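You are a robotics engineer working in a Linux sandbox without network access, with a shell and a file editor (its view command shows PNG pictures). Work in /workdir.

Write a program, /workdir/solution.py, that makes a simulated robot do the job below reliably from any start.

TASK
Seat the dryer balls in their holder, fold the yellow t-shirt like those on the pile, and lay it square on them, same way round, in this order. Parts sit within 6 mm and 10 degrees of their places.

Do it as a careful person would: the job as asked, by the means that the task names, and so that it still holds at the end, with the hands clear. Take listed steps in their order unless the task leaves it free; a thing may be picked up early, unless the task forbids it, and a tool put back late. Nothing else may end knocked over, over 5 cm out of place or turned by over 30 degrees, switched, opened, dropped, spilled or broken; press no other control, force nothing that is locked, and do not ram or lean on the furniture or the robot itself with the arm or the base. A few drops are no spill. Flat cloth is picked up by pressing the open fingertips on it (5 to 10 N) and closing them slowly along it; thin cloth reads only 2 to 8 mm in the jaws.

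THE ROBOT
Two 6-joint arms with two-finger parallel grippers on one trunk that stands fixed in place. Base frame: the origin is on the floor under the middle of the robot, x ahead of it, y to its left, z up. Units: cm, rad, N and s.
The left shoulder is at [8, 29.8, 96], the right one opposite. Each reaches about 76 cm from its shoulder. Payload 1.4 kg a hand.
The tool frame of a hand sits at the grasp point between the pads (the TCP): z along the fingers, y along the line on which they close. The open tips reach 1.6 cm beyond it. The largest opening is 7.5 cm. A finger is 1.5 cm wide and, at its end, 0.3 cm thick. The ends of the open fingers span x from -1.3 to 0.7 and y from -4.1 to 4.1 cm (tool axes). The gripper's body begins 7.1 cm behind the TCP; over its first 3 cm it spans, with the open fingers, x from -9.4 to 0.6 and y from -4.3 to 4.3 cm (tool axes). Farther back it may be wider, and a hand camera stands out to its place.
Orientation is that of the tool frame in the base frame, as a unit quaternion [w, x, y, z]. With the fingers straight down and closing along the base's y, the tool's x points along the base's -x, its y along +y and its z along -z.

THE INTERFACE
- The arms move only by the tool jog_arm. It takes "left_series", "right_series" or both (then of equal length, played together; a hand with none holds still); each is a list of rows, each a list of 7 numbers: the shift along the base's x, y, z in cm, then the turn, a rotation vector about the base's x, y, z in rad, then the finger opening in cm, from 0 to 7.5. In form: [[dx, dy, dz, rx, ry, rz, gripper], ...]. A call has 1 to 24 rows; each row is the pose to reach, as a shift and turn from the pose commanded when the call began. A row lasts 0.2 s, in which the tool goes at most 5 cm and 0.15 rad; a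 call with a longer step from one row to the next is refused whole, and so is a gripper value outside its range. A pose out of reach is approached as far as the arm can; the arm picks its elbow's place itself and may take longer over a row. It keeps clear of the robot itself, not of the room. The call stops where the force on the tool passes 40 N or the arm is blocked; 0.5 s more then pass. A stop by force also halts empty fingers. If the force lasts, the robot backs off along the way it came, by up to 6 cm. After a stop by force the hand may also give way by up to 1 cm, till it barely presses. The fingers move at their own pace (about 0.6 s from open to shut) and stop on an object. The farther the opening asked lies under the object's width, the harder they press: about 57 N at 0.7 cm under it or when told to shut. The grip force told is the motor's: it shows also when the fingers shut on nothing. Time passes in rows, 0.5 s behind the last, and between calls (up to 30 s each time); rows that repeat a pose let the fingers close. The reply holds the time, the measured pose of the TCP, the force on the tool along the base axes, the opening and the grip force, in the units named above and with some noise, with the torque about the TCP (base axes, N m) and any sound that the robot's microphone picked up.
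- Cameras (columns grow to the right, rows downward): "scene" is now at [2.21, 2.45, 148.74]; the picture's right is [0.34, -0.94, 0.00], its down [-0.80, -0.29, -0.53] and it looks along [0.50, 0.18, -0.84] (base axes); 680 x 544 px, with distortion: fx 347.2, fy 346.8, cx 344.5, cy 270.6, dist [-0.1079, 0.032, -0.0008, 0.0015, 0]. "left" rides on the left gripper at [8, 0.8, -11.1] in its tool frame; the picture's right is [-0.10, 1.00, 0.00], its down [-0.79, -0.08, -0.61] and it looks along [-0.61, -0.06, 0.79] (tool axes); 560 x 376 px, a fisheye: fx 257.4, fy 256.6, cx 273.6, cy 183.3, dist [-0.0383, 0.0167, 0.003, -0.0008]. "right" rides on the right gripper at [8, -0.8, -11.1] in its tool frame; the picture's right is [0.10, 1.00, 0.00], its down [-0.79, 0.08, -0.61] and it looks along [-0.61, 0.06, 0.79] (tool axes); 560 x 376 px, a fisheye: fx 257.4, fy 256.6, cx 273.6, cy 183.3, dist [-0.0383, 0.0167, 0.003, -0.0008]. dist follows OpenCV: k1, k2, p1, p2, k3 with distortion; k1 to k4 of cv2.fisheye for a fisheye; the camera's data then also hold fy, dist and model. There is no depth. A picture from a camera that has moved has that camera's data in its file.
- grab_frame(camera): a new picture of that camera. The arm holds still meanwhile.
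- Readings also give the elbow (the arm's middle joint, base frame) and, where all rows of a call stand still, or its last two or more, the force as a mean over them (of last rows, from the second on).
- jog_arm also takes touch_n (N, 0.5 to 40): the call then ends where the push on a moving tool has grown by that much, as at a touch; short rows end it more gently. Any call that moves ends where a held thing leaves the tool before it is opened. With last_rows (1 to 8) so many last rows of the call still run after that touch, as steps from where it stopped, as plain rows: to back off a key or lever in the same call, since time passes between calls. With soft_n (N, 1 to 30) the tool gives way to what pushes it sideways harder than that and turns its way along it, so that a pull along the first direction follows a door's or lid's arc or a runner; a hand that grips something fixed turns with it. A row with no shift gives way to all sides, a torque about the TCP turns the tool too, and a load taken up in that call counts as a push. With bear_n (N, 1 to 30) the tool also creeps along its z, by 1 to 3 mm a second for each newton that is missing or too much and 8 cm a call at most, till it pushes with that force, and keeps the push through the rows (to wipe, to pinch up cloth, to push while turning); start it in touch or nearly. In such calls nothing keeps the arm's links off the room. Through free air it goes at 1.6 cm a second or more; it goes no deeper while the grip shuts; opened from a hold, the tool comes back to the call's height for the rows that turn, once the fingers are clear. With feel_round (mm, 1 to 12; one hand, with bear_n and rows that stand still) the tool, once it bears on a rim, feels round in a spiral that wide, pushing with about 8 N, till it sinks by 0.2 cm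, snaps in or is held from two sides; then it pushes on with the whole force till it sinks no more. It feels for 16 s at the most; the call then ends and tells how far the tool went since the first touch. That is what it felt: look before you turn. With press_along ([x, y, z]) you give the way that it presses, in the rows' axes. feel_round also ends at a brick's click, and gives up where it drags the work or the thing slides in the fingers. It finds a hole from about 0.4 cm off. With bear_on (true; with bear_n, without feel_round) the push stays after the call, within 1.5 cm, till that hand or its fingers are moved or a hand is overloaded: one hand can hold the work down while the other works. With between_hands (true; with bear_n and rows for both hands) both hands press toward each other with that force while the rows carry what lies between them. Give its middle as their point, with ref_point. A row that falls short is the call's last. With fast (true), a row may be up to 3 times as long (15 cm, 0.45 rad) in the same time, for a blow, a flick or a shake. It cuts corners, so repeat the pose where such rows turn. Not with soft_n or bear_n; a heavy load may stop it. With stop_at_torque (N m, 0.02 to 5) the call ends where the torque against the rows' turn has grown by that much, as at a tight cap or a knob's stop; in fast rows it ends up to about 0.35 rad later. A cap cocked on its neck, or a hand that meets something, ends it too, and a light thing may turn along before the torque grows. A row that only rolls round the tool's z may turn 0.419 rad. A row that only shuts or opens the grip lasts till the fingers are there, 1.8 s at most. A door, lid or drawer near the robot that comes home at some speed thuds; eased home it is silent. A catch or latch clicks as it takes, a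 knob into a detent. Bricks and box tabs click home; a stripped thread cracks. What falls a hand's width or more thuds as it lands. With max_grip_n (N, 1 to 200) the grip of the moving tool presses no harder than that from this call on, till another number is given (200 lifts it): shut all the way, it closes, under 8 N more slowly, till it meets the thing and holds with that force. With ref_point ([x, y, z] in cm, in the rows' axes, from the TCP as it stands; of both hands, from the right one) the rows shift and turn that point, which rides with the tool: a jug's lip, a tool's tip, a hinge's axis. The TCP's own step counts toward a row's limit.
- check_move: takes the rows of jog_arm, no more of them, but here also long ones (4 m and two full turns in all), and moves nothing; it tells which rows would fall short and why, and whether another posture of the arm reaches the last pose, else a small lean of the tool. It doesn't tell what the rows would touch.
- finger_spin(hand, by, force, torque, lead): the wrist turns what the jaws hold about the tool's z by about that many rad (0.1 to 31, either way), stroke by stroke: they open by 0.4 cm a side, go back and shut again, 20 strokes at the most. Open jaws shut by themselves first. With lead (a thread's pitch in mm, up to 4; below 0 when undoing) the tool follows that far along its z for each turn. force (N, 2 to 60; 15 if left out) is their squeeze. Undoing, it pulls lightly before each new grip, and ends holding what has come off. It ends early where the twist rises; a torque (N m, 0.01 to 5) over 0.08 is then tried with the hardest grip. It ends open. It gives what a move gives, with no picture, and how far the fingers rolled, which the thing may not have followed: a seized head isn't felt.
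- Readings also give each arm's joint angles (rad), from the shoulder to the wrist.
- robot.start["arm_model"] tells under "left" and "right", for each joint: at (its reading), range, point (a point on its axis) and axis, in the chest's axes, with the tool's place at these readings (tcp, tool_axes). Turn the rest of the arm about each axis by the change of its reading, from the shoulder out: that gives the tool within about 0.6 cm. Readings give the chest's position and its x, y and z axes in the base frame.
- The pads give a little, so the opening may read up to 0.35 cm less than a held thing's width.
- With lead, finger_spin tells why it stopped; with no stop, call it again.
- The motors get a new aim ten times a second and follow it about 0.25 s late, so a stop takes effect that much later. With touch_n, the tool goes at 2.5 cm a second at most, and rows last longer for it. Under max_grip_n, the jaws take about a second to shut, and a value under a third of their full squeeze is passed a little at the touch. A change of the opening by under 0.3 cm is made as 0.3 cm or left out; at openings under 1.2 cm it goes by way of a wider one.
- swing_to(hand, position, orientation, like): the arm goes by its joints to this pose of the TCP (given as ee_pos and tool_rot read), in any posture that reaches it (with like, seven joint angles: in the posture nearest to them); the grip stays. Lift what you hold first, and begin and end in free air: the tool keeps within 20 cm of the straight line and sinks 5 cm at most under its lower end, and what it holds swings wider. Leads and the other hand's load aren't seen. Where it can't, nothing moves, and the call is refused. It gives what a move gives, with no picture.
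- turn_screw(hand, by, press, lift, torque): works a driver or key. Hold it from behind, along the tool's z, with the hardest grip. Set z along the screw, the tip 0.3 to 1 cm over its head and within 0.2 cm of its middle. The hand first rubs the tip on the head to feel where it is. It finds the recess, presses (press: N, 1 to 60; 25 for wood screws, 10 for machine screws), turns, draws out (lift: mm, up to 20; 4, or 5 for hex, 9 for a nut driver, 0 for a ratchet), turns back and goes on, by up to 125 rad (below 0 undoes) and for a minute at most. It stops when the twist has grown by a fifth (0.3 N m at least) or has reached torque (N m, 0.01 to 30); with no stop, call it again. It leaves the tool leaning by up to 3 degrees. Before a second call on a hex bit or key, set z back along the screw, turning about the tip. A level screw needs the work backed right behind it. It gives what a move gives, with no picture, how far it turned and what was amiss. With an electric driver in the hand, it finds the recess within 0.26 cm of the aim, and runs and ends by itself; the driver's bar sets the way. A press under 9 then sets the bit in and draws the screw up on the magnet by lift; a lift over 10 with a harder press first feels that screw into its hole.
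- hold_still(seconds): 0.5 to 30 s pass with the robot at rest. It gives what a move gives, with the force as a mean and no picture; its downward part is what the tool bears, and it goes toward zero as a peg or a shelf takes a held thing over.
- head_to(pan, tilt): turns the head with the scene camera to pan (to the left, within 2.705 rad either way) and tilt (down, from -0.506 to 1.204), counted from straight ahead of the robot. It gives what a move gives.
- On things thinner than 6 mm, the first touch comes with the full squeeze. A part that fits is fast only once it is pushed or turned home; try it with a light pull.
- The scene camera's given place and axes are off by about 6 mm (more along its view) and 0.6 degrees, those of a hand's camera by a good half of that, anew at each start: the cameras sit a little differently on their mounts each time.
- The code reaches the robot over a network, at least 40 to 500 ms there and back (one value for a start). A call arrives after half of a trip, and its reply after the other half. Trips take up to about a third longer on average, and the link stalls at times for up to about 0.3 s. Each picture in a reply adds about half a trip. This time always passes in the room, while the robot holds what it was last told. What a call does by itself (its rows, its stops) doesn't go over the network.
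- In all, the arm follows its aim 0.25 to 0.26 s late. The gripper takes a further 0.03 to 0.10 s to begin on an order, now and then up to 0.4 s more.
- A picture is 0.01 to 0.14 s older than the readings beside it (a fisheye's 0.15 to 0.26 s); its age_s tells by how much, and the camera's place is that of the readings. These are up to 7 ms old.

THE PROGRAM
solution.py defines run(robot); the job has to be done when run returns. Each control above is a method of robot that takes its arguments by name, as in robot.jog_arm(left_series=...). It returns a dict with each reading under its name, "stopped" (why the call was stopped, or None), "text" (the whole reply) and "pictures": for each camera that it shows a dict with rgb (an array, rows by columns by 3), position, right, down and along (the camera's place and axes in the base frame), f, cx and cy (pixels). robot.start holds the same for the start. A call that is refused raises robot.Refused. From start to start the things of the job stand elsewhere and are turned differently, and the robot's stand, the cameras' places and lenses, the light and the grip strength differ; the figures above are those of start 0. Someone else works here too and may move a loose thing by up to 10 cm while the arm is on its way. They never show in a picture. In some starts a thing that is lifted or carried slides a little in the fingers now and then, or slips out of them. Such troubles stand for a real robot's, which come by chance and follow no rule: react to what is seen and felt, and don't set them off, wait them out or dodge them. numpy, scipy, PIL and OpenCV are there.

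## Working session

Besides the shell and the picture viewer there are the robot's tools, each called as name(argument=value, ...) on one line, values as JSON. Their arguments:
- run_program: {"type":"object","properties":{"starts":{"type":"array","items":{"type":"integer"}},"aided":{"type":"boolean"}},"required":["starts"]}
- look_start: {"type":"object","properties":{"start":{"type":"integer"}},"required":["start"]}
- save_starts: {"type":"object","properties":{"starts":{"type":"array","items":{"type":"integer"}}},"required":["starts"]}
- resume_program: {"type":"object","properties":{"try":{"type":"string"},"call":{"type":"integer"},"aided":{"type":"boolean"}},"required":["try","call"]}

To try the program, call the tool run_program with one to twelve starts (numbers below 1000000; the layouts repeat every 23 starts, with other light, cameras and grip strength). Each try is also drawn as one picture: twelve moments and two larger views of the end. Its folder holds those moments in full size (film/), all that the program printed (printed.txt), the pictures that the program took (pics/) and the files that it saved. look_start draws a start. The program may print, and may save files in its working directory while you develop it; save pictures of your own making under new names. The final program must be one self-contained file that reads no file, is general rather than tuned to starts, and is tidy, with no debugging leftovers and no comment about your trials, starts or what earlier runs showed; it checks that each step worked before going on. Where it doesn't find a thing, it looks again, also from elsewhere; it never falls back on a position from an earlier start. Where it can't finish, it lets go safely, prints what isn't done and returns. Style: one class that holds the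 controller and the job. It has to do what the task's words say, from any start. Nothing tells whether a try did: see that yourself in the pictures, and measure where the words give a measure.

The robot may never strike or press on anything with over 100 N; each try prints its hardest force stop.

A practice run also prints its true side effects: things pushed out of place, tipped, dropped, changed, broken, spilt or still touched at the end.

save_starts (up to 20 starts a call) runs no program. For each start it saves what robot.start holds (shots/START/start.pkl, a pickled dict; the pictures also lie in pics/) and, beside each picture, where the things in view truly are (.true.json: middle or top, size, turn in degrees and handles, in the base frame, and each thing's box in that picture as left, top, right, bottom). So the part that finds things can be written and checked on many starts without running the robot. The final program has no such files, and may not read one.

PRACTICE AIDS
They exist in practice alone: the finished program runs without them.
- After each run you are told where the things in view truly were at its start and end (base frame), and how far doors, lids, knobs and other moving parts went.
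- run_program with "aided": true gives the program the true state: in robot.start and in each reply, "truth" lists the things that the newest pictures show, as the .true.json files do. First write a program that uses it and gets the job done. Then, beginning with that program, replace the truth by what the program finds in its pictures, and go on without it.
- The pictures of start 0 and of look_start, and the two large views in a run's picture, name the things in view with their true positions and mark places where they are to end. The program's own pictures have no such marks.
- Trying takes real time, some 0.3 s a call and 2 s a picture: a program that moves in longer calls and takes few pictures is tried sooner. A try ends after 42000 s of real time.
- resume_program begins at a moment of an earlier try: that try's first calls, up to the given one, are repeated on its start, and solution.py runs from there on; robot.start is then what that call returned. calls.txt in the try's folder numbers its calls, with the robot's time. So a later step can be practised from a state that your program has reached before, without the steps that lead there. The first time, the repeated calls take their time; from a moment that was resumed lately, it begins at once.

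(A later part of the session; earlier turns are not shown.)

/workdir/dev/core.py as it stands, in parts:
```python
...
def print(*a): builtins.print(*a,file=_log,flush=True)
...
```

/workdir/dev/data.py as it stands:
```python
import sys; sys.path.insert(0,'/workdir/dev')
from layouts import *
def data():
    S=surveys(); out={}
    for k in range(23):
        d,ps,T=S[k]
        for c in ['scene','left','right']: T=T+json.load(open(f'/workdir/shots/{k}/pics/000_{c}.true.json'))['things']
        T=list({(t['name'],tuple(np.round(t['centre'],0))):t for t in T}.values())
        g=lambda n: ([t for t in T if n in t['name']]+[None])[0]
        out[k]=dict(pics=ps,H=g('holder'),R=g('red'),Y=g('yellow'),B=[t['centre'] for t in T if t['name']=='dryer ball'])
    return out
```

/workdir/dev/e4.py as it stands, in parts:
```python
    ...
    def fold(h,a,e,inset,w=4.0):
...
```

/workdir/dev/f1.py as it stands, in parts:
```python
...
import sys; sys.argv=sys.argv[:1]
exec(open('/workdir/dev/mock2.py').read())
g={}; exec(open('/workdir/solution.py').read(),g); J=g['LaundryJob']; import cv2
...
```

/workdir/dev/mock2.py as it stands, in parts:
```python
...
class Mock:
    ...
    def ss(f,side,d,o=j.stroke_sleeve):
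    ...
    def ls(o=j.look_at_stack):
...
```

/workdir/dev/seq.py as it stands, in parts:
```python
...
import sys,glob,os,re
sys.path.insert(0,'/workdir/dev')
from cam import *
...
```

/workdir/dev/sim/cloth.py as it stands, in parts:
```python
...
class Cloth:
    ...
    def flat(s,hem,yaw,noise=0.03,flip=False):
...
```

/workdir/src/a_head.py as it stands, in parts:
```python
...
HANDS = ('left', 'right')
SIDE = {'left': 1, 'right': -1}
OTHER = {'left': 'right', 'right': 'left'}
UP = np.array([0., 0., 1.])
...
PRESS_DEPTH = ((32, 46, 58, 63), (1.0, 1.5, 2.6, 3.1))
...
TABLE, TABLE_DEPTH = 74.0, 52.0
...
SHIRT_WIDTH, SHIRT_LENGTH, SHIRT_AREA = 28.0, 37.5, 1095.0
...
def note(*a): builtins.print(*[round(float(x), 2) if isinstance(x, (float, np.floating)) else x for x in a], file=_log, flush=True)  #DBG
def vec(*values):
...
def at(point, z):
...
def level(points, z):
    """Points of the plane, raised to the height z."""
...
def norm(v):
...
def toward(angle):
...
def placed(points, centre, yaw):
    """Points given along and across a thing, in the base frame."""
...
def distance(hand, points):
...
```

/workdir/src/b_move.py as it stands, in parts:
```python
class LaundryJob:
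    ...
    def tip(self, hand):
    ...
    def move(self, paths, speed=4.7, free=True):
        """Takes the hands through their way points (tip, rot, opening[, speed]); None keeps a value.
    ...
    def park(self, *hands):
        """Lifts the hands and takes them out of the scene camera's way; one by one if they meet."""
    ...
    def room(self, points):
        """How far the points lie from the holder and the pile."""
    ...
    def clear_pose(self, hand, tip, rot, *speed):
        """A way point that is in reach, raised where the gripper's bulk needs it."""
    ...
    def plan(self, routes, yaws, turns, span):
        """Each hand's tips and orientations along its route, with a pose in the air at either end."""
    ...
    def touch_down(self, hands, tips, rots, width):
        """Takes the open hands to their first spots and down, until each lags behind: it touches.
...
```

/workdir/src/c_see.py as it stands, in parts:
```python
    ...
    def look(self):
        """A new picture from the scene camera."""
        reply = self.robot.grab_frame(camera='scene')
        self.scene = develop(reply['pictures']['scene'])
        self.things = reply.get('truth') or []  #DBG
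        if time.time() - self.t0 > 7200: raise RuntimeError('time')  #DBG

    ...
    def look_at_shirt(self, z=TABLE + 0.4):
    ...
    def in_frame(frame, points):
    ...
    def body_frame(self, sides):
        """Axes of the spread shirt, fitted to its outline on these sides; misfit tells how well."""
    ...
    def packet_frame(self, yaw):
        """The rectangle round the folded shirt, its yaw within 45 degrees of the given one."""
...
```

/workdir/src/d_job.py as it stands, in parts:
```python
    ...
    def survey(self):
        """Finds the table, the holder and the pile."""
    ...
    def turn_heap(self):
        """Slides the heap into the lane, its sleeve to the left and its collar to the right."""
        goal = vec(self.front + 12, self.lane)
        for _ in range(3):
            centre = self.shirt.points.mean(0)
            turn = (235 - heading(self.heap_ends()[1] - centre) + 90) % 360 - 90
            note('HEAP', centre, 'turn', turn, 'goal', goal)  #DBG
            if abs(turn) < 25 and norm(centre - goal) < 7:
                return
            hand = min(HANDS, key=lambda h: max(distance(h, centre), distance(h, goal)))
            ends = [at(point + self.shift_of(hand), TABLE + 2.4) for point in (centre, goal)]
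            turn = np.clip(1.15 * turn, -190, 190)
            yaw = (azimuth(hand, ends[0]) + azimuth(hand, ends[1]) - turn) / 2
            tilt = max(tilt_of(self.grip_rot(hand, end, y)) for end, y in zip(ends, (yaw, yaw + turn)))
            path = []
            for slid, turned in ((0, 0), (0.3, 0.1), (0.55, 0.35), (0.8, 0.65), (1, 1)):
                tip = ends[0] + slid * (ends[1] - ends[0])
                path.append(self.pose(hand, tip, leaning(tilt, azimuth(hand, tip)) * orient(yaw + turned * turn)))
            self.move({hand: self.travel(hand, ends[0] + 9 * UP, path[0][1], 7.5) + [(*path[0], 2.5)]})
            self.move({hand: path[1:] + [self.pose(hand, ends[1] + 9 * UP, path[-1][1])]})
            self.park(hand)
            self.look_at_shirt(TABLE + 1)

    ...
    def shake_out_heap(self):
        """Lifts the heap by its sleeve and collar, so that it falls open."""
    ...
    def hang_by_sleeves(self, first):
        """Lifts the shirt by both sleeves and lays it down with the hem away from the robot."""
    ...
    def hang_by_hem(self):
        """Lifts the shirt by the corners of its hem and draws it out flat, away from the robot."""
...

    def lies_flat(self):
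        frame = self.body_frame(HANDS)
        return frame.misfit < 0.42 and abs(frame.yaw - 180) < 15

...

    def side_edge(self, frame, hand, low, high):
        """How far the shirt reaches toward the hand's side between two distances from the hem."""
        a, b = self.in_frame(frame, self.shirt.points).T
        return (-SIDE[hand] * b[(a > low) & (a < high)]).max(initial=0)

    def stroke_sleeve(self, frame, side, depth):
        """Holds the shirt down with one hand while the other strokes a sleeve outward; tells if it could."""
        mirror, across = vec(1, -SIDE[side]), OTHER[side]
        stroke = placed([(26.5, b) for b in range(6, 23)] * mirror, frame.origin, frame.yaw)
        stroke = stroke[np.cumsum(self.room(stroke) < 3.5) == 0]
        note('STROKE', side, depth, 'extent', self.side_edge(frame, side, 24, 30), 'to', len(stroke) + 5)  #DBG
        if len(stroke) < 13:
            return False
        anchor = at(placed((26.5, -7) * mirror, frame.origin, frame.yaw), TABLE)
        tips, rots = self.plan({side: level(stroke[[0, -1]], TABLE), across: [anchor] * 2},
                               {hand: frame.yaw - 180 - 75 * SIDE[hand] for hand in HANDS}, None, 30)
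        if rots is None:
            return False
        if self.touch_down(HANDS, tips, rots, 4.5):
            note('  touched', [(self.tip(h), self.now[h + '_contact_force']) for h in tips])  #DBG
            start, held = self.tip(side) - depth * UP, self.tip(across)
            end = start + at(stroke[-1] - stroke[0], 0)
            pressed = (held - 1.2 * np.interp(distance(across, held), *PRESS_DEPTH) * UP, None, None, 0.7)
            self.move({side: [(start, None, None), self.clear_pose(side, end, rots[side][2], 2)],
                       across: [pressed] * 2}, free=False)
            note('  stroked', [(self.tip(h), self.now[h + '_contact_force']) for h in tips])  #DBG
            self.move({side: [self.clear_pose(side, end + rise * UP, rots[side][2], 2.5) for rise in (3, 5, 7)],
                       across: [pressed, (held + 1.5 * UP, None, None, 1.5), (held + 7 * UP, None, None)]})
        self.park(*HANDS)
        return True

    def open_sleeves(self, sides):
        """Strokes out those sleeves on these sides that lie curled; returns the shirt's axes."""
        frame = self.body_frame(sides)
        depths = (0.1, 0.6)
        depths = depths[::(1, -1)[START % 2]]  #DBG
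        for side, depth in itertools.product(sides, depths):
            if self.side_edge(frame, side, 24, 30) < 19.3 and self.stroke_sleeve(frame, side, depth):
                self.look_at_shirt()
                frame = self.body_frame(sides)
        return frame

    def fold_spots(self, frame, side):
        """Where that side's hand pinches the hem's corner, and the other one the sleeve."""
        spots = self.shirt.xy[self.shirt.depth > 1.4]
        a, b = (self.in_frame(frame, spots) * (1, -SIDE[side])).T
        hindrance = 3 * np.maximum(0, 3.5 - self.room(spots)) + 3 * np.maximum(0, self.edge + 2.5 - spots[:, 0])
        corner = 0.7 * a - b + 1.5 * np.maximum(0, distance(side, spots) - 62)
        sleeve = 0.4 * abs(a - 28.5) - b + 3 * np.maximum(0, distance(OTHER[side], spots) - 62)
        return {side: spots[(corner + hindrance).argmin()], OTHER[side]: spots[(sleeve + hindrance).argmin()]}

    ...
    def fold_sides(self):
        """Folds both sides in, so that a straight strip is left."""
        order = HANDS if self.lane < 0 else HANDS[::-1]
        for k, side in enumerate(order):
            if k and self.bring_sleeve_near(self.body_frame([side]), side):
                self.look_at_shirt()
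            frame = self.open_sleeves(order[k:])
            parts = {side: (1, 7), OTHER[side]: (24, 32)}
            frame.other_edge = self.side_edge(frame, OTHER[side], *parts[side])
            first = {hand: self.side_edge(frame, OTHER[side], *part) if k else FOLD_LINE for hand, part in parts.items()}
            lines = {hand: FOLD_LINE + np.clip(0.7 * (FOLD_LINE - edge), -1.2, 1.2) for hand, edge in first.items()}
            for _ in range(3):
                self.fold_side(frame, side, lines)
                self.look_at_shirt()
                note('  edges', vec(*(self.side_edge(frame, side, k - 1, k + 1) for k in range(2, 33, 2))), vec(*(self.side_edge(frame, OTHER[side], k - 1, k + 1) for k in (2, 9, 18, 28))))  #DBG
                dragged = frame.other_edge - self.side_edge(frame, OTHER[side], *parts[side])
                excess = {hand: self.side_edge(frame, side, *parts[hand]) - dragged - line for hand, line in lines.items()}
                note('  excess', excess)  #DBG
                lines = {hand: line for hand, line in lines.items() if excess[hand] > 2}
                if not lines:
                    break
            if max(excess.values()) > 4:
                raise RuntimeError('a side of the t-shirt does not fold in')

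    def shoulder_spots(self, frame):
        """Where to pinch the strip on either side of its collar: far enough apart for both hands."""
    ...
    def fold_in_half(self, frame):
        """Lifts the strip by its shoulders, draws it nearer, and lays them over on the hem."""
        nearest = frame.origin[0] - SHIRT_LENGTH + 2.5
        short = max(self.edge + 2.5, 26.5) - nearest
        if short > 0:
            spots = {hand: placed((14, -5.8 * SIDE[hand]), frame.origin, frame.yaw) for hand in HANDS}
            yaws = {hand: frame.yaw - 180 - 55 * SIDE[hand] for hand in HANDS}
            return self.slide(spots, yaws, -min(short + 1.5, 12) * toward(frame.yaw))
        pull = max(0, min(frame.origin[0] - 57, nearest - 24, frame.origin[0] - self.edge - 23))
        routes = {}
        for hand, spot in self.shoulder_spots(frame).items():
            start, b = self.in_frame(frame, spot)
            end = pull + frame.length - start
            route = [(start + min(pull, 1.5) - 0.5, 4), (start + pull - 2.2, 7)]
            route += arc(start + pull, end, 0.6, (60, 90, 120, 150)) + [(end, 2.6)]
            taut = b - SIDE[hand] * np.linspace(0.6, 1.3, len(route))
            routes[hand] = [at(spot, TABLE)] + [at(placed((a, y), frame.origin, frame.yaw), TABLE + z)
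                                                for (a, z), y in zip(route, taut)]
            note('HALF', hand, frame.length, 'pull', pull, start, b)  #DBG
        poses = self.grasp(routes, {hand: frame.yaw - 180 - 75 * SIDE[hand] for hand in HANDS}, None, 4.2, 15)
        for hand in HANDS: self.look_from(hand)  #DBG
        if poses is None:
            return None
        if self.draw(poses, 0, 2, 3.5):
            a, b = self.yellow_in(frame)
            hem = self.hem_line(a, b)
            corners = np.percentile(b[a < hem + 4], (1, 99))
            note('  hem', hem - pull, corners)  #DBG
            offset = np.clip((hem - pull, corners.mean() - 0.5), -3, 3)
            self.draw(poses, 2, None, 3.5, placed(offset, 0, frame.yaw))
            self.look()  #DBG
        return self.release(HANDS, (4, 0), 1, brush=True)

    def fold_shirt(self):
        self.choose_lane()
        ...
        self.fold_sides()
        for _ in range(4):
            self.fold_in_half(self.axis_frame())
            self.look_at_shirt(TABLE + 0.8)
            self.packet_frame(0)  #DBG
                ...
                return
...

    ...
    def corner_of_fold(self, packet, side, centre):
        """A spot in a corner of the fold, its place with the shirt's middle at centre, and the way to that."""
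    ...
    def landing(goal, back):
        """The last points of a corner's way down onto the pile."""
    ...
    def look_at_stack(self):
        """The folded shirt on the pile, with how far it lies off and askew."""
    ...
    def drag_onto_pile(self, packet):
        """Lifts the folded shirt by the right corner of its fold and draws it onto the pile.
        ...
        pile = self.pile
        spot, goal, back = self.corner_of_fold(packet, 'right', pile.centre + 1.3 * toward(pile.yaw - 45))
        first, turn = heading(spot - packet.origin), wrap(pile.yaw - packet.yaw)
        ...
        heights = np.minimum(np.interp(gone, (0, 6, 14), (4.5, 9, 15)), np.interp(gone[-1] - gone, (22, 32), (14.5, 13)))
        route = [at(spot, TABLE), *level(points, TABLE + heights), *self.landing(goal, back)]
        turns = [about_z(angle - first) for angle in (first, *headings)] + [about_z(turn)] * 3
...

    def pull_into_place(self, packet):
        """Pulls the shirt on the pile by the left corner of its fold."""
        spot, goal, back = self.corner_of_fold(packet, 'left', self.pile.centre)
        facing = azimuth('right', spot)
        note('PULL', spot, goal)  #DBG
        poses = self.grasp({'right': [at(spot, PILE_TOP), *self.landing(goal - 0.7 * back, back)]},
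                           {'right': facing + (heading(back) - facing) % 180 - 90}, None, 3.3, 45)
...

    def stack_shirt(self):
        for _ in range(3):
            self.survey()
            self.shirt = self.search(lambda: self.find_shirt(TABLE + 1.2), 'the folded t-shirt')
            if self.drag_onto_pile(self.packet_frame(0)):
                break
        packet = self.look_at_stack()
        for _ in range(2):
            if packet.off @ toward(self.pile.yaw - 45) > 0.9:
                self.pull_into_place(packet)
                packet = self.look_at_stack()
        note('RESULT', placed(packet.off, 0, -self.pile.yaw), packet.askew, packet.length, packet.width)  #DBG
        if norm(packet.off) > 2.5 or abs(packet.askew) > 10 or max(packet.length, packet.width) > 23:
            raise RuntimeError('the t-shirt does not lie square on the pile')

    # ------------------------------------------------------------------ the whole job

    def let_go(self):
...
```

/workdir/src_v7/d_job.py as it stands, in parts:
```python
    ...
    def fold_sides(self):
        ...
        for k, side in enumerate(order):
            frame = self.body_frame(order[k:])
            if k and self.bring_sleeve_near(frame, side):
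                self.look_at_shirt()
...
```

```bash
cd /workdir; for d in runs/045*; do echo -n "$(basename $d) "; grep LOOK $d/log.txt | tail -1 | cut -c1-520; done; ls runs/045_start417; cat runs/045_start417/printed.txt | tail -20
```

```text
045_start415 LOOK 608.9 6316 area 479 [{'centre': [35.1, -10.4, 75.2], 'corners': [[45.2, 1.7, 74.8], [29.4, 10.5, 74.2], [29.5, -30.8, 75.5], [40.7, -21.9, 75.8]], 'top_z': 77.7, 'own_corners': [[37.7, 6.8, 74.2], [29.4, 8.3, 75.0], [47.0, -14.2, 75.2], [44.4, -17.4, 74.9]], 'lies_open': 0.42, 'neck': [30.0, -30.2, 75.3]}]
045_start416 LOOK 422.5 6157 area 295 [{'centre': [62.0, -56.8, 79.5], 'corners': [[56.2, -49.7, 80.3], [52.1, -62.0, 79.6], [65.4, -67.9, 75.4], [71.1, -47.8, 78.8]], 'top_z': 83.0, 'own_corners': [[68.4, -59.0, 78.9], [67.6, -64.7, 79.1], [61.7, -65.1, 79.0], [66.6, -57.9, 79.2]], 'lies_open': 0.27, 'neck': [69.8, -57.8, 79.4]}]
045_start417 LOOK 334.2 4838 area 329 [{'centre': [50.2, -54.6, 79.4], 'corners': [[43.2, -45.2, 79.3], [40.1, -60.2, 78.7], [59.2, -63.5, 79.8], [61.5, -48.8, 80.0]], 'top_z': 81.9, 'own_corners': [[56.9, -52.3, 78.9], [56.3, -58.2, 78.9], [50.3, -58.0, 78.9], [52.0, -51.6, 78.9]], 'lies_open': 0.28, 'neck': [60.3, -56.3, 78.7]}]
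045_start420 LOOK 425.6 5974 area 607 [{'centre': [48.2, -13.7, 74.8], 'corners': [[63.0, 2.4, 75.1], [29.6, -14.4, 75.0], [45.6, -30.9, 74.4], [68.6, -13.3, 75.4]], 'top_z': 78.0, 'own_corners': [[64.2, -2.5, 75.9], [67.3, -13.4, 74.2], [44.4, -30.5, 74.6], [40.5, -12.2, 74.9]], 'lies_open': 0.55, 'neck': [33.3, -20.9, 74.2]}]
045_start421 LOOK 437.0 6248 area 304 [{'centre': [41.4, -51.1, 79.4], 'corners': [[34.2, -43.1, 79.6], [34.0, -59.2, 80.0], [49.7, -59.0, 79.3], [51.6, -44.6, 80.8]], 'top_z': 82.5, 'own_corners': [[49.1, -49.8, 78.9], [49.2, -55.6, 79.4], [35.7, -47.1, 79.7], [45.0, -51.7, 78.5]], 'lies_open': 0.26, 'neck': [51.5, -53.5, 79.9]}, {'centre': [44.1, -52.0, 77.0], 'size': [18.0, 19.9, 2.0], 'yaw': -86.0, 'tilt': 0, 'foot_top_z': [76.0, 78.1]}]
045_start424 LOOK 374.7 6012 area 315 [{'centre': [40.1, -24.6, 79.4], 'corners': [[35.7, -13.9, 79.4], [29.2, -27.8, 79.9], [46.0, -35.4, 80.0], [51.8, -21.5, 78.2]], 'top_z': 81.5, 'own_corners': [[50.3, -24.9, 79.6], [43.8, -30.2, 79.1], [42.8, -30.0, 79.3], [39.4, -20.2, 78.9]], 'lies_open': 0.27, 'neck': [48.8, -27.3, 78.7]}, {'centre': [41.8, -24.9, 77.0], 'size': [18.0, 19.9, 2.0], 'yaw': -107.0, 'tilt': 0, 'foot_top_z': [76.0, 78.1]}]
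045_start425 LOOK 439.9 6455 area 374 [{'centre': [36.3, -49.1, 79.3], 'corners': [[34.3, -38.2, 77.8], [27.0, -57.5, 79.0], [41.2, -60.3, 79.0], [43.8, -38.8, 77.3]], 'top_z': 82.6, 'own_corners': [[43.4, -38.8, 74.4], [41.9, -59.4, 79.1], [34.9, -47.1, 78.8], [42.7, -37.7, 75.2]], 'lies_open': 0.3, 'neck': [45.8, -52.6, 79.7]}, {'centre': [38.0, -48.9, 77.0], 'size': [18.0, 19.9, 2.0], 'yaw': -97.0, 'tilt': 0, 'foot_top_z': [76.0, 78.1]}]
045_start427 LOOK 422.2 5841 area 483 [{'centre': [48.8, -32.7, 76.8], 'corners': [[43.8, -22.1, 74.5], [34.0, -48.9, 75.3], [41.1, -48.8, 75.9], [61.7, -22.1, 74.9]], 'top_z': 80.2, 'own_corners': [[60.6, -28.2, 76.1], [57.5, -29.9, 78.0], [35.3, -50.1, 75.0], [47.6, -28.1, 75.4]], 'lies_open': 0.38, 'neck': [53.9, -37.6, 79.5]}]
045_start428 LOOK 320.8 5325 area 306 [{'centre': [45.5, -32.7, 79.5], 'corners': [[51.4, -22.8, 80.1], [35.0, -28.2, 79.8], [39.2, -42.0, 80.2], [56.0, -38.0, 80.5]], 'top_z': 81.9, 'own_corners': [[53.0, -28.9, 79.4], [53.5, -37.2, 79.1], [50.1, -32.9, 78.5], [42.7, -28.5, 79.0]], 'lies_open': 0.26, 'neck': [53.8, -29.0, 79.6]}, {'centre': [47.0, -32.6, 77.0], 'size': [18.0, 19.9, 2.0], 'yaw': -74.0, 'tilt': 0, 'foot_top_z': [76.0, 78.1]}]
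045_start431 LOOK 459.9 6340 area 341 [{'centre': [38.2, -59.0, 79.5], 'corners': [[30.9, -50.5, 79.4], [30.0, -66.8, 78.8], [47.0, -66.1, 78.2], [47.8, -50.3, 78.6]], 'top_z': 83.0, 'own_corners': [[47.6, -55.1, 79.1], [46.0, -60.0, 79.4], [39.9, -61.6, 79.5], [39.7, -63.3, 79.0]], 'lies_open': 0.26, 'neck': [46.7, -59.1, 79.6]}, {'centre': [40.1, -59.0, 77.0], 'size': [18.0, 19.9, 2.0], 'yaw': -88.0, 'tilt': 0, 'foot_top_z': [76.0, 78.1]}]
045_start432 LOOK 289.4 5091 area 327 [{'centre': [50.3, -39.6, 79.3], 'corners': [[42.4, -31.3, 79.0], [42.0, -47.9, 80.0], [59.1, -49.1, 78.5], [60.4, -32.1, 78.7]], 'top_z': 81.8, 'own_corners': [[59.9, -36.6, 79.0], [59.3, -43.1, 79.7], [48.9, -39.2, 78.5], [52.4, -34.4, 79.2]], 'lies_open': 0.3, 'neck': [58.6, -37.9, 79.0]}]
045_start435 LOOK 401.6 5653 area 298 [{'centre': [52.6, -53.4, 79.5], 'corners': [[62.1, -44.6, 79.1], [45.3, -44.7, 79.0], [44.0, -60.0, 79.6], [61.4, -62.1, 79.1]], 'top_z': 82.5, 'own_corners': [[62.0, -49.1, 79.2], [61.3, -57.8, 79.9], [49.3, -61.8, 79.4], [53.8, -52.7, 78.6]], 'lies_open': 0.26, 'neck': [61.0, -55.8, 79.3]}]
calls.txt
film
film.png
log.txt
pics
printed.txt
solution.py
Done.
```

```bash
cd /workdir; cp -r src src_v8; python3 - <<'E'
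import sys; sys.path.insert(0,'/workdir/dev')
from ed import sub, between
import re
p='/workdir/src/d_job.py'; s=open(p).read()
def rep(a,b):
    global s
    assert s.count(a)==1,(s.count(a),a)
    s=s.replace(a,b)
# strokes: move them to the spreading part
i=s.index('    def side_edge(self'); j=s.index('    def fold_spots(self')
s=s[:i]+s[j:]
new='''    def side_edge(self, frame, hand, low, high):
        """How far the shirt reaches toward the hand's side between two distances from the hem."""
        a, b = self.in_frame(frame, self.shirt.points).T
        return (-SIDE[hand] * b[(a > low) & (a < high)]).max(initial=0)

    def stroke_sleeve(self, frame, side, extent):
        """Holds the shirt down with one hand while the other skims a curled sleeve outward."""
        mirror, across = vec(1, -SIDE[side]), OTHER[side]
        stroke = placed([(26.5, b) for b in np.arange(np.clip(2 * extent - 27, 6, 9), 22.5)] * mirror,
                        frame.origin, frame.yaw)
        stroke = stroke[np.cumsum(self.room(stroke) < 3.5) == 0]
        note('STROKE', side, 'extent', extent, 'len', len(stroke))  #DBG
        if len(stroke) < 10:
            return
        anchor = at(placed((26.5, -6) * mirror, frame.origin, frame.yaw), TABLE)
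        tips, rots = self.plan({side: level(stroke[[0, -1]], TABLE), across: [anchor] * 2},
                               {hand: frame.yaw - 180 - 75 * SIDE[hand] for hand in HANDS}, None, 30)
        targets = rots and self.touch_down(HANDS, tips, rots, 4.5)
        if targets:
            note('  touched', [(self.tip(h), self.now[h + '_contact_force']) for h in tips])  #DBG
            start, held = self.tip(side) + 0.1 * UP, self.tip(across)
            end = start + at(stroke[-1] - stroke[0], 0)
            pressed = at(targets[across], held[2] - 1.6 * np.interp(distance(across, held), *PRESS_DEPTH))
            self.move({side: [(start + UP, None, None, 0.7), (start, None, None, 0.5),
                              self.clear_pose(side, end, rots[side][2], 2)],
                       across: [(pressed, None, None)] * 3}, free=False)
            note('  stroked', [(self.tip(h), self.now[h + '_contact_force']) for h in tips])  #DBG
            self.move({side: [self.clear_pose(side, end + rise * UP, rots[side][2], 2.5) for rise in (3, 5, 7)],
                       across: [(pressed, None, None), (held + 1.5 * UP, None, None, 1.5), (held + 7 * UP, None, None)]})
        self.park(*HANDS)
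        self.look_at_shirt()

    def lies_flat(self, tolerance=0.42):
        """The shirt's axes if it lies spread and straight, else None."""
        frame = self.body_frame(HANDS) if self.shirt.area > 0.85 * SHIRT_AREA else None
        return frame if frame and frame.misfit < tolerance and abs(frame.yaw - 180) < 15 else None

    def open_sleeves(self, frame):
        """Strokes out the sleeves that lie curled; tells if the shirt still lies flat."""
        for side, least in itertools.product(HANDS, (18.9, 17.3)):
            extent = self.side_edge(frame, side, 24, 30)
            if extent < least:
                self.stroke_sleeve(frame, side, extent)
                frame = self.lies_flat(0.45)
                if frame is None:
                    return False
        return True

    def spread_shirt(self):
        """Brings the shirt from its heap to lying flat in the lane."""
        last = None
        for _ in range(12):
            self.look_at_shirt()
            frame = self.lies_flat()
            if frame and self.open_sleeves(frame):
                return
            if self.shirt.area < 0.4 * SHIRT_AREA:
                last = 'heap' if self.shake_out_heap() else None
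            elif frame or last == 'sleeves':
                last = 'hem' if self.hang_by_hem() else 'sleeves'
            else:
                last = 'sleeves' if self.hang_by_sleeves(first=last == 'heap') else last
        raise RuntimeError('the t-shirt does not come to lie flat')

    # ------------------------------------------------------------------ folding the shirt

'''
i=s.index('    def lies_flat(self'); j=s.index('    def fold_spots(self')
s=s[:i]+new+s[j:]
rep("            frame = self.open_sleeves(order[k:])\n","            frame = self.body_frame(order[k:])\n")
# half fold: centre the shoulders on the hem
rep("""        routes = {}
        for hand, spot in self.shoulder_spots(frame).items():
""","""        routes, spots = {}, self.shoulder_spots(frame)
        for hand, spot in spots.items():
""")
rep("""            offset = np.clip((hem - pull, corners.mean() - 0.5), -3, 3)
""","""            middle = self.in_frame(frame, (spots['left'] + spots['right']) / 2)[1]
            offset = np.clip((hem - pull, corners.mean() - middle - 0.2), -3, 3)
""")
# pile
rep("pile.centre + 1.3 * toward(pile.yaw - 45)","pile.centre + 0.7 * toward(pile.yaw - 45)")
rep("*self.landing(goal - 0.7 * back, back)","*self.landing(goal, back)")
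# heap
rep("""        for _ in range(3):
            centre = self.shirt.points.mean(0)
""","""        for _ in range(4):
            centre = self.shirt.points.mean(0)
""")
rep("""TABLE + 2.4) for point in (centre, goal)]
            turn = np.clip(1.15 * turn, -190, 190)
""","""TABLE + 2.1) for point in (centre, goal)]
            far = distance(hand, centre) > max(55, distance(hand, goal) + 4)
            turn = 0 if far else np.clip(1.15 * turn, -190, 190)  # a tilted hand would turn it with one finger only
""")
open(p,'w').write(s)
E
grep -h '^HEAP' runs/04[1-5]*/log.txt | head -0; python3 - <<'E'
import glob,re,numpy as np
for d in sorted(glob.glob('/workdir/runs/04[2-5]*')):
    L=[l for l in open(d+'/log.txt')]
    out=[]
    for l in L:
        if l.startswith('LAY'): break
        m=re.match(r'HEAP \[\s*(\S+)\s+(\S+)\s*\] turn (\S+) goal \[\s*(\S+)\s+(\S+)\s*\]',l)
        if m:
            x,y,t,gx,gy=map(float,m.groups())
            dd=lambda s,a,b:np.hypot(a-6,b-30*s)
            s=min((1,-1),key=lambda s:max(dd(s,x,y),dd(s,gx,gy)))
            out.append(f'r{dd(s,x,y):.0f}>{dd(s,gx,gy):.0f} t{t:.0f}')
    print(d[-12:],' | '.join(out))
E
```

```text
042_start324 r52>47 t147 | r47>47 t47 | r47>47 t30
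042_start325 r49>50 t157 | r51>50 t26 | r50>50 t20
042_start328 r49>43 t130 | r43>43 t5
042_start330 r47>38 t149 | r42>38 t51 | r38>38 t23
042_start331 r58>51 t152 | r52>51 t45 | r52>51 t44
042_start332 r43>39 t127 | r41>39 t57 | r39>39 t30
042_start334 r47>39 t139 | r39>39 t17
042_start336 r55>50 t126 | r53>50 t40 | r51>50 t19
042_start338 r45>47 t147 | r49>47 t20
042_start340 r49>43 t141 | r41>43 t7
042_start343 r53>50 t161 | r51>50 t30 | r50>50 t19
042_start344 r54>48 t139 | r50>48 t17
043_start346 r46>42 t125 | r46>42 t47 | r41>42 t22
043_start347 r54>47 t148 | r50>47 t53 | r47>47 t23
043_start348 r49>50 t156 | r50>50 t12
043_start351 r49>44 t130 | r45>44 t24
043_start352 r42>45 t142 | r46>45 t23
043_start355 r41>39 t127 | r42>39 t56 | r41>39 t44
043_start356 r35>44 t143 | r44>44 t31 | r44>44 t21
043_start358 r52>46 t142 | r47>46 t24
043_start359 r55>50 t127 | r52>50 t43 | r50>50 t14
043_start362 r49>47 t144 | r47>47 t15
043_start363 r51>43 t141 | r44>43 t10
043_start366 r52>49 t161 | r50>49 t29 | r49>49 t21
044_start370 r52>46 t148 | r47>46 t43 | r47>46 t34
044_start373 r52>50 t131 | r52>50 t34 | r51>50 t36
044_start376 r44>37 t148 | r40>37 t37 | r38>37 t26
044_start377 r59>52 t151 | r54>52 t54 | r54>52 t55
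044_start380 r48>39 t139 | r39>39 t22
044_start383 r54>50 t122 | r52>50 t33 | r50>50 t21
044_start384 r45>46 t147 | r48>46 t18
044_start387 r54>51 t143 | r52>51 t21
044_start388 r43>45 t147 | r45>45 t20
044_start390 r54>48 t138 | r49>48 t28 | r49>48 t28
044_start391 r57>47 t146 | r51>47 t60 | r47>47 t32
044_start395 r44>38 t139 | r37>38 t15
045_start415 r47>42 t125 | r46>42 t104 | r43>42 t243
045_start416 r53>47 t148 | r49>47 t49 | r47>47 t24
045_start417 r48>49 t158 | r51>49 t20
045_start420 r50>45 t132 | r45>45 t11
045_start421 r41>45 t143 | r46>45 t24
045_start424 r41>39 t128 | r38>39 t51 | r39>39 t12
045_start425 r38>44 t141 | r45>44 t26 | r44>44 t20
045_start427 r53>46 t142 | r48>46 t33 | r48>46 t33
045_start428 r56>51 t125 | r53>51 t38 | r52>51 t17
045_start431 r49>46 t145 | r45>46 t6
045_start432 r50>43 t142 | r41>43 t2
045_start435 r52>50 t161 | r51>50 t37 | r51>50 t28
```

```bash
cd /workdir; python3 - <<'E'
p='/workdir/src/d_job.py'; s=open(p).read()
def rep(a,b):
    global s
    assert s.count(a)==1,(s.count(a),a)
    s=s.replace(a,b)
rep("""        for _ in range(4):
            centre = self.shirt.points.mean(0)
""","""        for height in (2.1, 1.8, 1.6):
            centre = self.shirt.points.mean(0)
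""")
rep("""TABLE + 2.1) for point in (centre, goal)]
            far = distance(hand, centre) > max(55, distance(hand, goal) + 4)
            turn = 0 if far else np.clip(1.15 * turn, -190, 190)  # a tilted hand would turn it with one finger only
""","""TABLE + height) for point in (centre, goal)]
            turn = np.clip(1.15 * turn, -190, 190)
""")
open(p,'w').write(s)
E
cat dev/mockall.sh; python3 build.py; timeout 500 bash dev/mockall.sh 2>&1 | tail -30 | cut -c1-200
```

```text
cd /workdir; python3 build.py; (python3 dev/mock2.py 0 1 2 3 4 5 6 7 8 9 10 11 > /tmp/m1 2>&1 &  python3 dev/mock2.py 12 13 14 15 16 17 18 19 20 21 22 > /tmp/m2 2>&1; wait); cat /tmp/m1 /tmp/m2 | sed 's/np.float64//g; s/array//g; s/  */ /g' | cut -c1-150 | grep -v -E '^Done|cpu' | tr '\n' ';' | sed 's/==/\n/g'

 0;
 1;
 2;
 3;
 4;
 5;
 6;
 7;
 8;
 9;
 10;
 11;
 12; fold_sideleft stance [(-2, 36, 47), (45, 36, 36)] gap 6.5 cost 112.6;
 13;
 14;
 15;
 16;
 17;
 18;
 19;
 20;
 21;
 22;
```

```bash
cd /workdir; cat dev/mock2.py | head -80; tail -5 /tmp/m1
```

```text
"""kinematic stand-in: mock2.py layouts..."""
import pickle,numpy as np,sys,os,builtins,time
sys.path.insert(0,'/workdir/dev')
from data import data
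from cam import load
from scipy.spatial.transform import Rotation as Rot
D=data()
def g_toward(a): return np.array([np.cos(np.radians(a)),np.sin(np.radians(a))])
class Refused(Exception): pass
def turned(path,c,c1,a=0):
    p=load('/workdir/runs/'+path+'_scene.png'); R=Rot.from_euler('z',a,degrees=True)
    p['position']=R.apply(p['position']-[*c,0])+[*c1,0]
    for k in('right','down','along'): p[k]=R.apply(p[k])
    return p
class Mock:
    Refused=Refused
    def __init__(s,st,g):
        s.start=pickle.load(open(f'/workdir/shots/{st}/start.pkl','rb')); s.n={k:v for k,v in s.start.items()}; s.g=g; s.st=st; s.tag=''; s.cmd={h:np.array(s.n[h+'_ee_pos']) for h in('left','right')}
    def check_move(s,**kw): return {'text':'every row is in reach'}
    def jog_arm(s,**kw):
        n=dict(s.n); g=s.g
        for h in('left','right'):
            rows=kw.get(h+'_series')
            if not rows: continue
            assert len(rows)<=24
            p=s.cmd[h];q=n[h+'_tool_rot'];R=Rot.from_quat([*q[1:],q[0]]); pr=np.zeros(7); bad=[]; low=[]
            for r in np.array(rows):
                assert np.linalg.norm(r[:3]-pr[:3])<=5 and (Rot.from_rotvec(r[3:6])*Rot.from_rotvec(pr[3:6]).inv()).magnitude()<=.15 and 0<=r[6]<=7.5,(r,pr,s.tag)
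                pr=r; Q=Rot.from_rotvec(r[3:6])*R; tip=p+r[:3]+Q.apply(g['TIP']); m=g['posture'](h,tip,Q)
                if g['trunk_gap'](tip,Q)<0.5: bad.append((np.round(tip),round(g['trunk_gap'](tip,Q),1),'TRUNK'))
                if m[0]<0.0: bad.append((np.round(tip),round(m[0],2)))
                t=tip.copy(); t[2]=max(t[2],74.3); low.append(s.job.headroom(t,Q))
            if bad: print('  UNREACH',s.tag,h,len(bad),min(bad,key=lambda b:b[1]))
            if min(low)<0.8: print('  LOW',s.tag,h,round(min(low),1))
            q=Q.as_quat(); s.cmd[h]=p+pr[:3]; n[h+'_ee_pos']=list(p+pr[:3]+[0,0,max(0,74.3-tip[2])]); n[h+'_tool_rot']=[q[3],*q[:3]]; n[h+'_opening']=4.6 if pr[6]==4.0 and s.tag=='balls' else max(pr[6],.3); N=len(rows)
        n['t']=round(n['t']+N*.2+.7,1); n['stopped']=None; s.n=n; return n
    def head_to(s,**kw): return s.n
    def grab_frame(s,camera):
        P=dict(s.start['pictures']); j=s.job; t=s.tag; to=(j.hem,j.lane)
        P['scene']={'turn_heap':lambda:turned('016_start85/pics/042',(44,-4),(j.front+12,j.lane)),
          'shake_out_heap':lambda:turned('016_start85/pics/054',(63,0),(j.front+32,j.lane)),'hang_by_sleeves':lambda:turned('030_start255/pics/200',(56.4,-11),(max(j.edge-.5,26)+21.5,j.lane)),
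          'hang_by_hem':lambda:turned('018_start85/pics/078',(66.2,-3.3),to),'fold_sideleft':lambda:turned('018_start85/pics/094',(66.2,-3.3),to),
          'fold_cornerleft':lambda:turned('018_start85/pics/094',(66.2,-3.3),to),'fold_sideright':lambda:turned('015_start85/pics/106',(66.5,-3.3),to),
          'fold_cornerright':lambda:turned('015_start85/pics/106',(66.5,-3.3),to),'fold_in_half':lambda:turned('030_start255/pics/271',(59.5,-13.5),(max(57,j.edge+23),j.lane)) if s.n["left_opening"]==2 else turned('015_start85/pics/106',(66.5,-3.3),to),
          'drag_onto_pile':lambda:turned('021_start85/pics/142',(47.6,-49.7),j.pile.centre+2*g_toward(j.pile.yaw-45),j.pile.yaw+40)}.get(t,lambda:D[s.st]['pics'][0])()
        return {'pictures':P}
for st in map(int,sys.argv[1:]):
    g={}; exec(open('/workdir/solution.py').read(),g)
    if not os.environ.get('V'): g['note']=lambda *a: print(' ',m.tag,*[round(float(x),1) if isinstance(x,float) else x for x in a]) if a[0] in('FAILED','  NOT THERE','  NO STANCE') or a[0]=='  stance' and (a[-1]>95 or a[-3]<2.5 or 'drag' in m.tag and a[-1]>15) else None
    g['START']=0
    print('==',st); m=Mock(st,g); J=g['LaundryJob']; j=m.job=J(m)
    for name in 'turn_heap shake_out_heap hang_by_sleeves hang_by_hem fold_side fold_in_half drag_onto_pile'.split():
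        def w(*a,f=getattr(j,name),name=name,**k):
            m.tag=name+(('left' if m.tag=='hang_by_hem' else 'right') if name in('fold_side',) else ''); r=f(*a,**k)
            if name=='shake_out_heap': m.tag=name
            return r
        setattr(j,name,w)
    se=j.side_edge
    j.side_edge=lambda f,h,lo,hi: 8 if (lo,hi) in((1,7),(24,32)) else 15 if (lo,hi)==(24,30) else se(f,h,lo,hi)
    def ss(f,side,d,o=j.stroke_sleeve):
        if d>.3: return False
        r=o(f,side,d); r or print('  nostroke',side); return r
    j.stroke_sleeve=ss
    def ls(o=j.look_at_stack):
        p=o(); p.off=2*g_toward(j.pile.yaw-45); p.askew=0; p.length=p.width=19; return p
    j.look_at_stack=ls
    def sl(spots,yaws,way,*a,f=j.slide):
        f(spots,yaws,way,*a); j.hem+=way[0]; j.lane+=way[1]
    j.slide=sl
    def balls():
        j.survey(); m.tag='balls'; j.ball_in_view=lambda p,place: place; j.holder_in_view=lambda p: j.holder; B=j.find_loose_balls()
        for k,b in enumerate(B):
            j.find_loose_balls=lambda:[b]
            j.fetch_ball(); j.seat_ball(k); j.park('left','right')
        m.tag=''; j.survey=lambda:(j.park('left','right'),j.look())
    j.seat_balls=balls; t=time.time()
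    j.run(); print(m.n['t'],'cpu',round(time.time()-t))
Done.
292.9 cpu 7
== 11
Done.
308.4 cpu 6
```

```bash
cd /workdir; python3 - <<'E'
p='/workdir/src/d_job.py'; s=open(p).read()
def rep(a,b):
    global s
    assert s.count(a)==1,(s.count(a),a)
    s=s.replace(a,b)
rep('''    def pull_into_place(self, packet):
        """Pulls the shirt on the pile by the left corner of its fold."""
        spot, goal, back = self.corner_of_fold(packet, 'left', self.pile.centre)
''','''    def pull_into_place(self, packet, side):
        """Pulls the shirt on the pile by one corner of its fold."""
        spot, goal, back = self.corner_of_fold(packet, side, self.pile.centre)
''')
rep("note('PULL', spot, goal)","note('PULL', side, spot, goal)")
i=s.index('    def stack_shirt(self)'); j=s.index("        note('RESULT'")
s=s[:i]+'''    def stack_shirt(self):
        """Draws the folded shirt onto the pile, and pulls at its corners till it lies square."""
        self.survey()
        for yaw in (0, self.pile.yaw / 2, self.pile.yaw / 2):
            self.look_at_shirt(TABLE + 1.2)
            packet = self.packet_frame(yaw)
            if norm(packet.origin - self.pile.centre) < 15 or self.drag_onto_pile(packet):
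                break
        packet = self.look_at_stack()
        for _ in range(3):
            short = {side: packet.off @ toward(self.pile.yaw - 45 * SIDE[side]) for side in HANDS}
            side = max(short, key=short.get)
            if short[side] < 1.1 or norm(packet.off) > 18:
                break
            self.pull_into_place(packet, side)
            packet = self.look_at_stack()
'''+s[j:]
open(p,'w').write(s)
p='/workdir/dev/mock2.py'; s=open(p).read()
i=s.index('    def ss(f,side'); j=s.index('    def ls(')
s=s[:i]+s[j:]
open(p,'w').write(s)
E
python3 dev/land.py 045 | cut -c1-220; timeout 560 bash dev/mockall.sh 2>&1 | tail -30 | cut -c1-200;  tail -3 /tmp/m1
```

```text
416 L2 ('63.3', '-54.9', '-8.25') turn -19.55 bend 2 False 72
    est   1.2,-1.9 x-2.2 -8d 18.2x19.0 | 1.5,-2.6 x-2.9 -4d 18.4x19.4 | 1.7,-3. x-3.3 1d 18.4x19.6 | 0.9,-2.8 x-2.6 -3d 19.1x19.8 | 0.7,-0.7 x-1.0 -1d 20.6x18.8 | -0.3,-0.3 x0.0 5d 21.5x18.9 | -0.3,-0.3 x0.0 5d 21.5x18.9
417 L3 ('49.6', '-54.7', '-6.0') turn -8.91 bend 21 True 68
    est   0.2,0.2 x0.0 -3d 20.7x18.0 | -0.1,0.1 x0.1 -3d 21.1x17.9 | -0.1,0.1 x0.1 -3d 21.1x17.9
421 L7 ('44.6', '-53.', '3.75') turn 13.81 bend 21 True 60
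    est   0.5,-2.2 x-1.9 8d 19.1x18.7 | 0.,-1.6 x-1.1 2d 19.4x17.1 | 0.1,-2.1 x-1.6 4d 19.5x18.2 | -1.1,0.6 x1.2 -5d 19.4x18.2 | -1.1,0.6 x1.2 -5d 19.4x18.2
    true  [[ -9.3   9.6] [-10.6  -6.5] [  5.1  -7.4] [  8.    6.9]] neck [ 7.3 -2. ] c [-2.6  1.1] top 4.4 0.26 dyaw 0.2
424 L10 ('40.7', '-24.8', '-16.5') turn -21.14 bend 12 True 45
    est   2.9,-1.6 x-3.2 -13d 20.6x16.1 | 2.4,-3.2 x-4.0 -9d 20.0x16.9 | 2.4,-3.9 x-4.5 -6d 20.2x17.7 | 2.6,-4.3 x-4.9 -1d 20.0x17.6 | -0.4,-1.9 x-1.1 3d 20.5x17.2 | -0.9,-0.4 x0.4 -6d 20.3x17.6 | -0.9,-0.4 x0.4 -6d 20.3
    true  [[ -9.    8.7] [-11.2  -6.5] [  7.1  -8.8] [  8.6   6.2]] neck [ 7.4 -0.2] c [-1.7 -0.2] top 3.4 0.27 dyaw -0.5
425 L11 ('38.9', '-49.', '-6.75') turn -13.48 bend 23 True 67
    est   1.5,2.1 x0.4 -40d 22.0x24.4 | -0.2,-0.4 x-0.1 44d 23.8x23.3 | 0.1,0.2 x0.1 -38d 22.1x24.1 | -1.4,-0. x1.0 31d 23.0x23.7 | -1.4,-0. x1.0 31d 23.0x23.7
    true  [[ -5.   10.2] [ -9.9  -9.9] [  4.6 -10.9] [  4.5  10.7]] neck [ 8.2 -2.7] c [-1.7 -0.4] top 4.5 0.3 dyaw -0.2
427 L13 ('53.8', '-39.2', '-1.5') turn -41.8 bend 9 True 34
    est   -2.7,6.5 x6.5 30d 29.6x31.2 | -4.6,5.1 x6.9 23d 29.5x30.8 | -5.1,5.4 x7.4 16d 30.1x29.8 | -6.,6.1 x8.6 3d 30.1x26.6 | -6.,6.1 x8.6 3d 30.1x26.6
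428 L14 ('48.2', '-33.1', '16.5') turn 5.62 bend 12 True 42
    est   1.8,-1.2 x-2.1 -1d 20.2x16.5 | 1.3,-1.7 x-2.1 2d 20.1x16.7 | 1.1,-1.6 x-1.9 1d 20.2x16.5 | -1.,0.1 x0.8 3d 20.0x17.4 | -1.,0.1 x0.8 3d 20.0x17.4
    true  [[  6.9   8.2] [-10.3   7.5] [-10.1  -6.9] [  7.2  -7.7]] neck [7.5 1.6] c [-1.5  0.3] top 3.8 0.26 dyaw -0.5
431 L17 ('39.6', '-59.9', '0.75') turn 5.37 bend 23 True 67
    est   1.2,-2.9 x-2.9 1d 19.8x19.2 | 1.2,-2.9 x-2.9 1d 19.8x19.2 | -1.4,0.2 x1.1 -4d 20.0x19.5 | -1.4,0.2 x1.1 -4d 20.0x19.5
    true  [[ -8.9   8.8] [-10.4  -7.4] [  6.6  -7.3] [  8.    8.4]] neck [ 6.6 -0.3] c [-1.9  0.1] top 4.9 0.26 dyaw 1.2
432 L18 ('50.8', '-38.2', '0.75') turn 4.41 bend 13 True 48
    est   1.1,1. x-0.1 -1d 19.2x19.0 | 0.1,0.1 x0.0 2d 19.3x19.3 | 0.1,-0.1 x-0.1 3d 19.5x19.3 | 0.1,-0.1 x-0.1 3d 19.5x19.3
435 L21 ('53.7', '-50.', '-1.5') turn -14.89 bend 19 True 62
    est   0.6,-0.9 x-1.1 -5d 19.2x17.4 | 0.6,-1.3 x-1.3 -1d 18.6x17.6 | 0.5,-1.6 x-1.5 0d 19.0x17.6 | -0.8,-0.2 x0.4 0d 19.2x17.4 | -0.8,-0.2 x0.4 0d 19.2x17.4

 0;
 1;
 2;
 3;
 4;
 5;
 6;
 7;
 8;
 9;
 10;
 11;
 12; fold_sideleft stance [(-2, 36, 47), (45, 36, 36)] gap 6.5 cost 112.6;
 13;
 14;
 15;
 16;
 17;
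 18;
 19;
 20;
 21;
 22;
== 11
Done.
401.2 cpu 7
```

```bash
cd /workdir; sed -i 's/> 7200: raise/> 8400: raise/' src/c_see.py; python3 build.py
```

```text
(no output)
```

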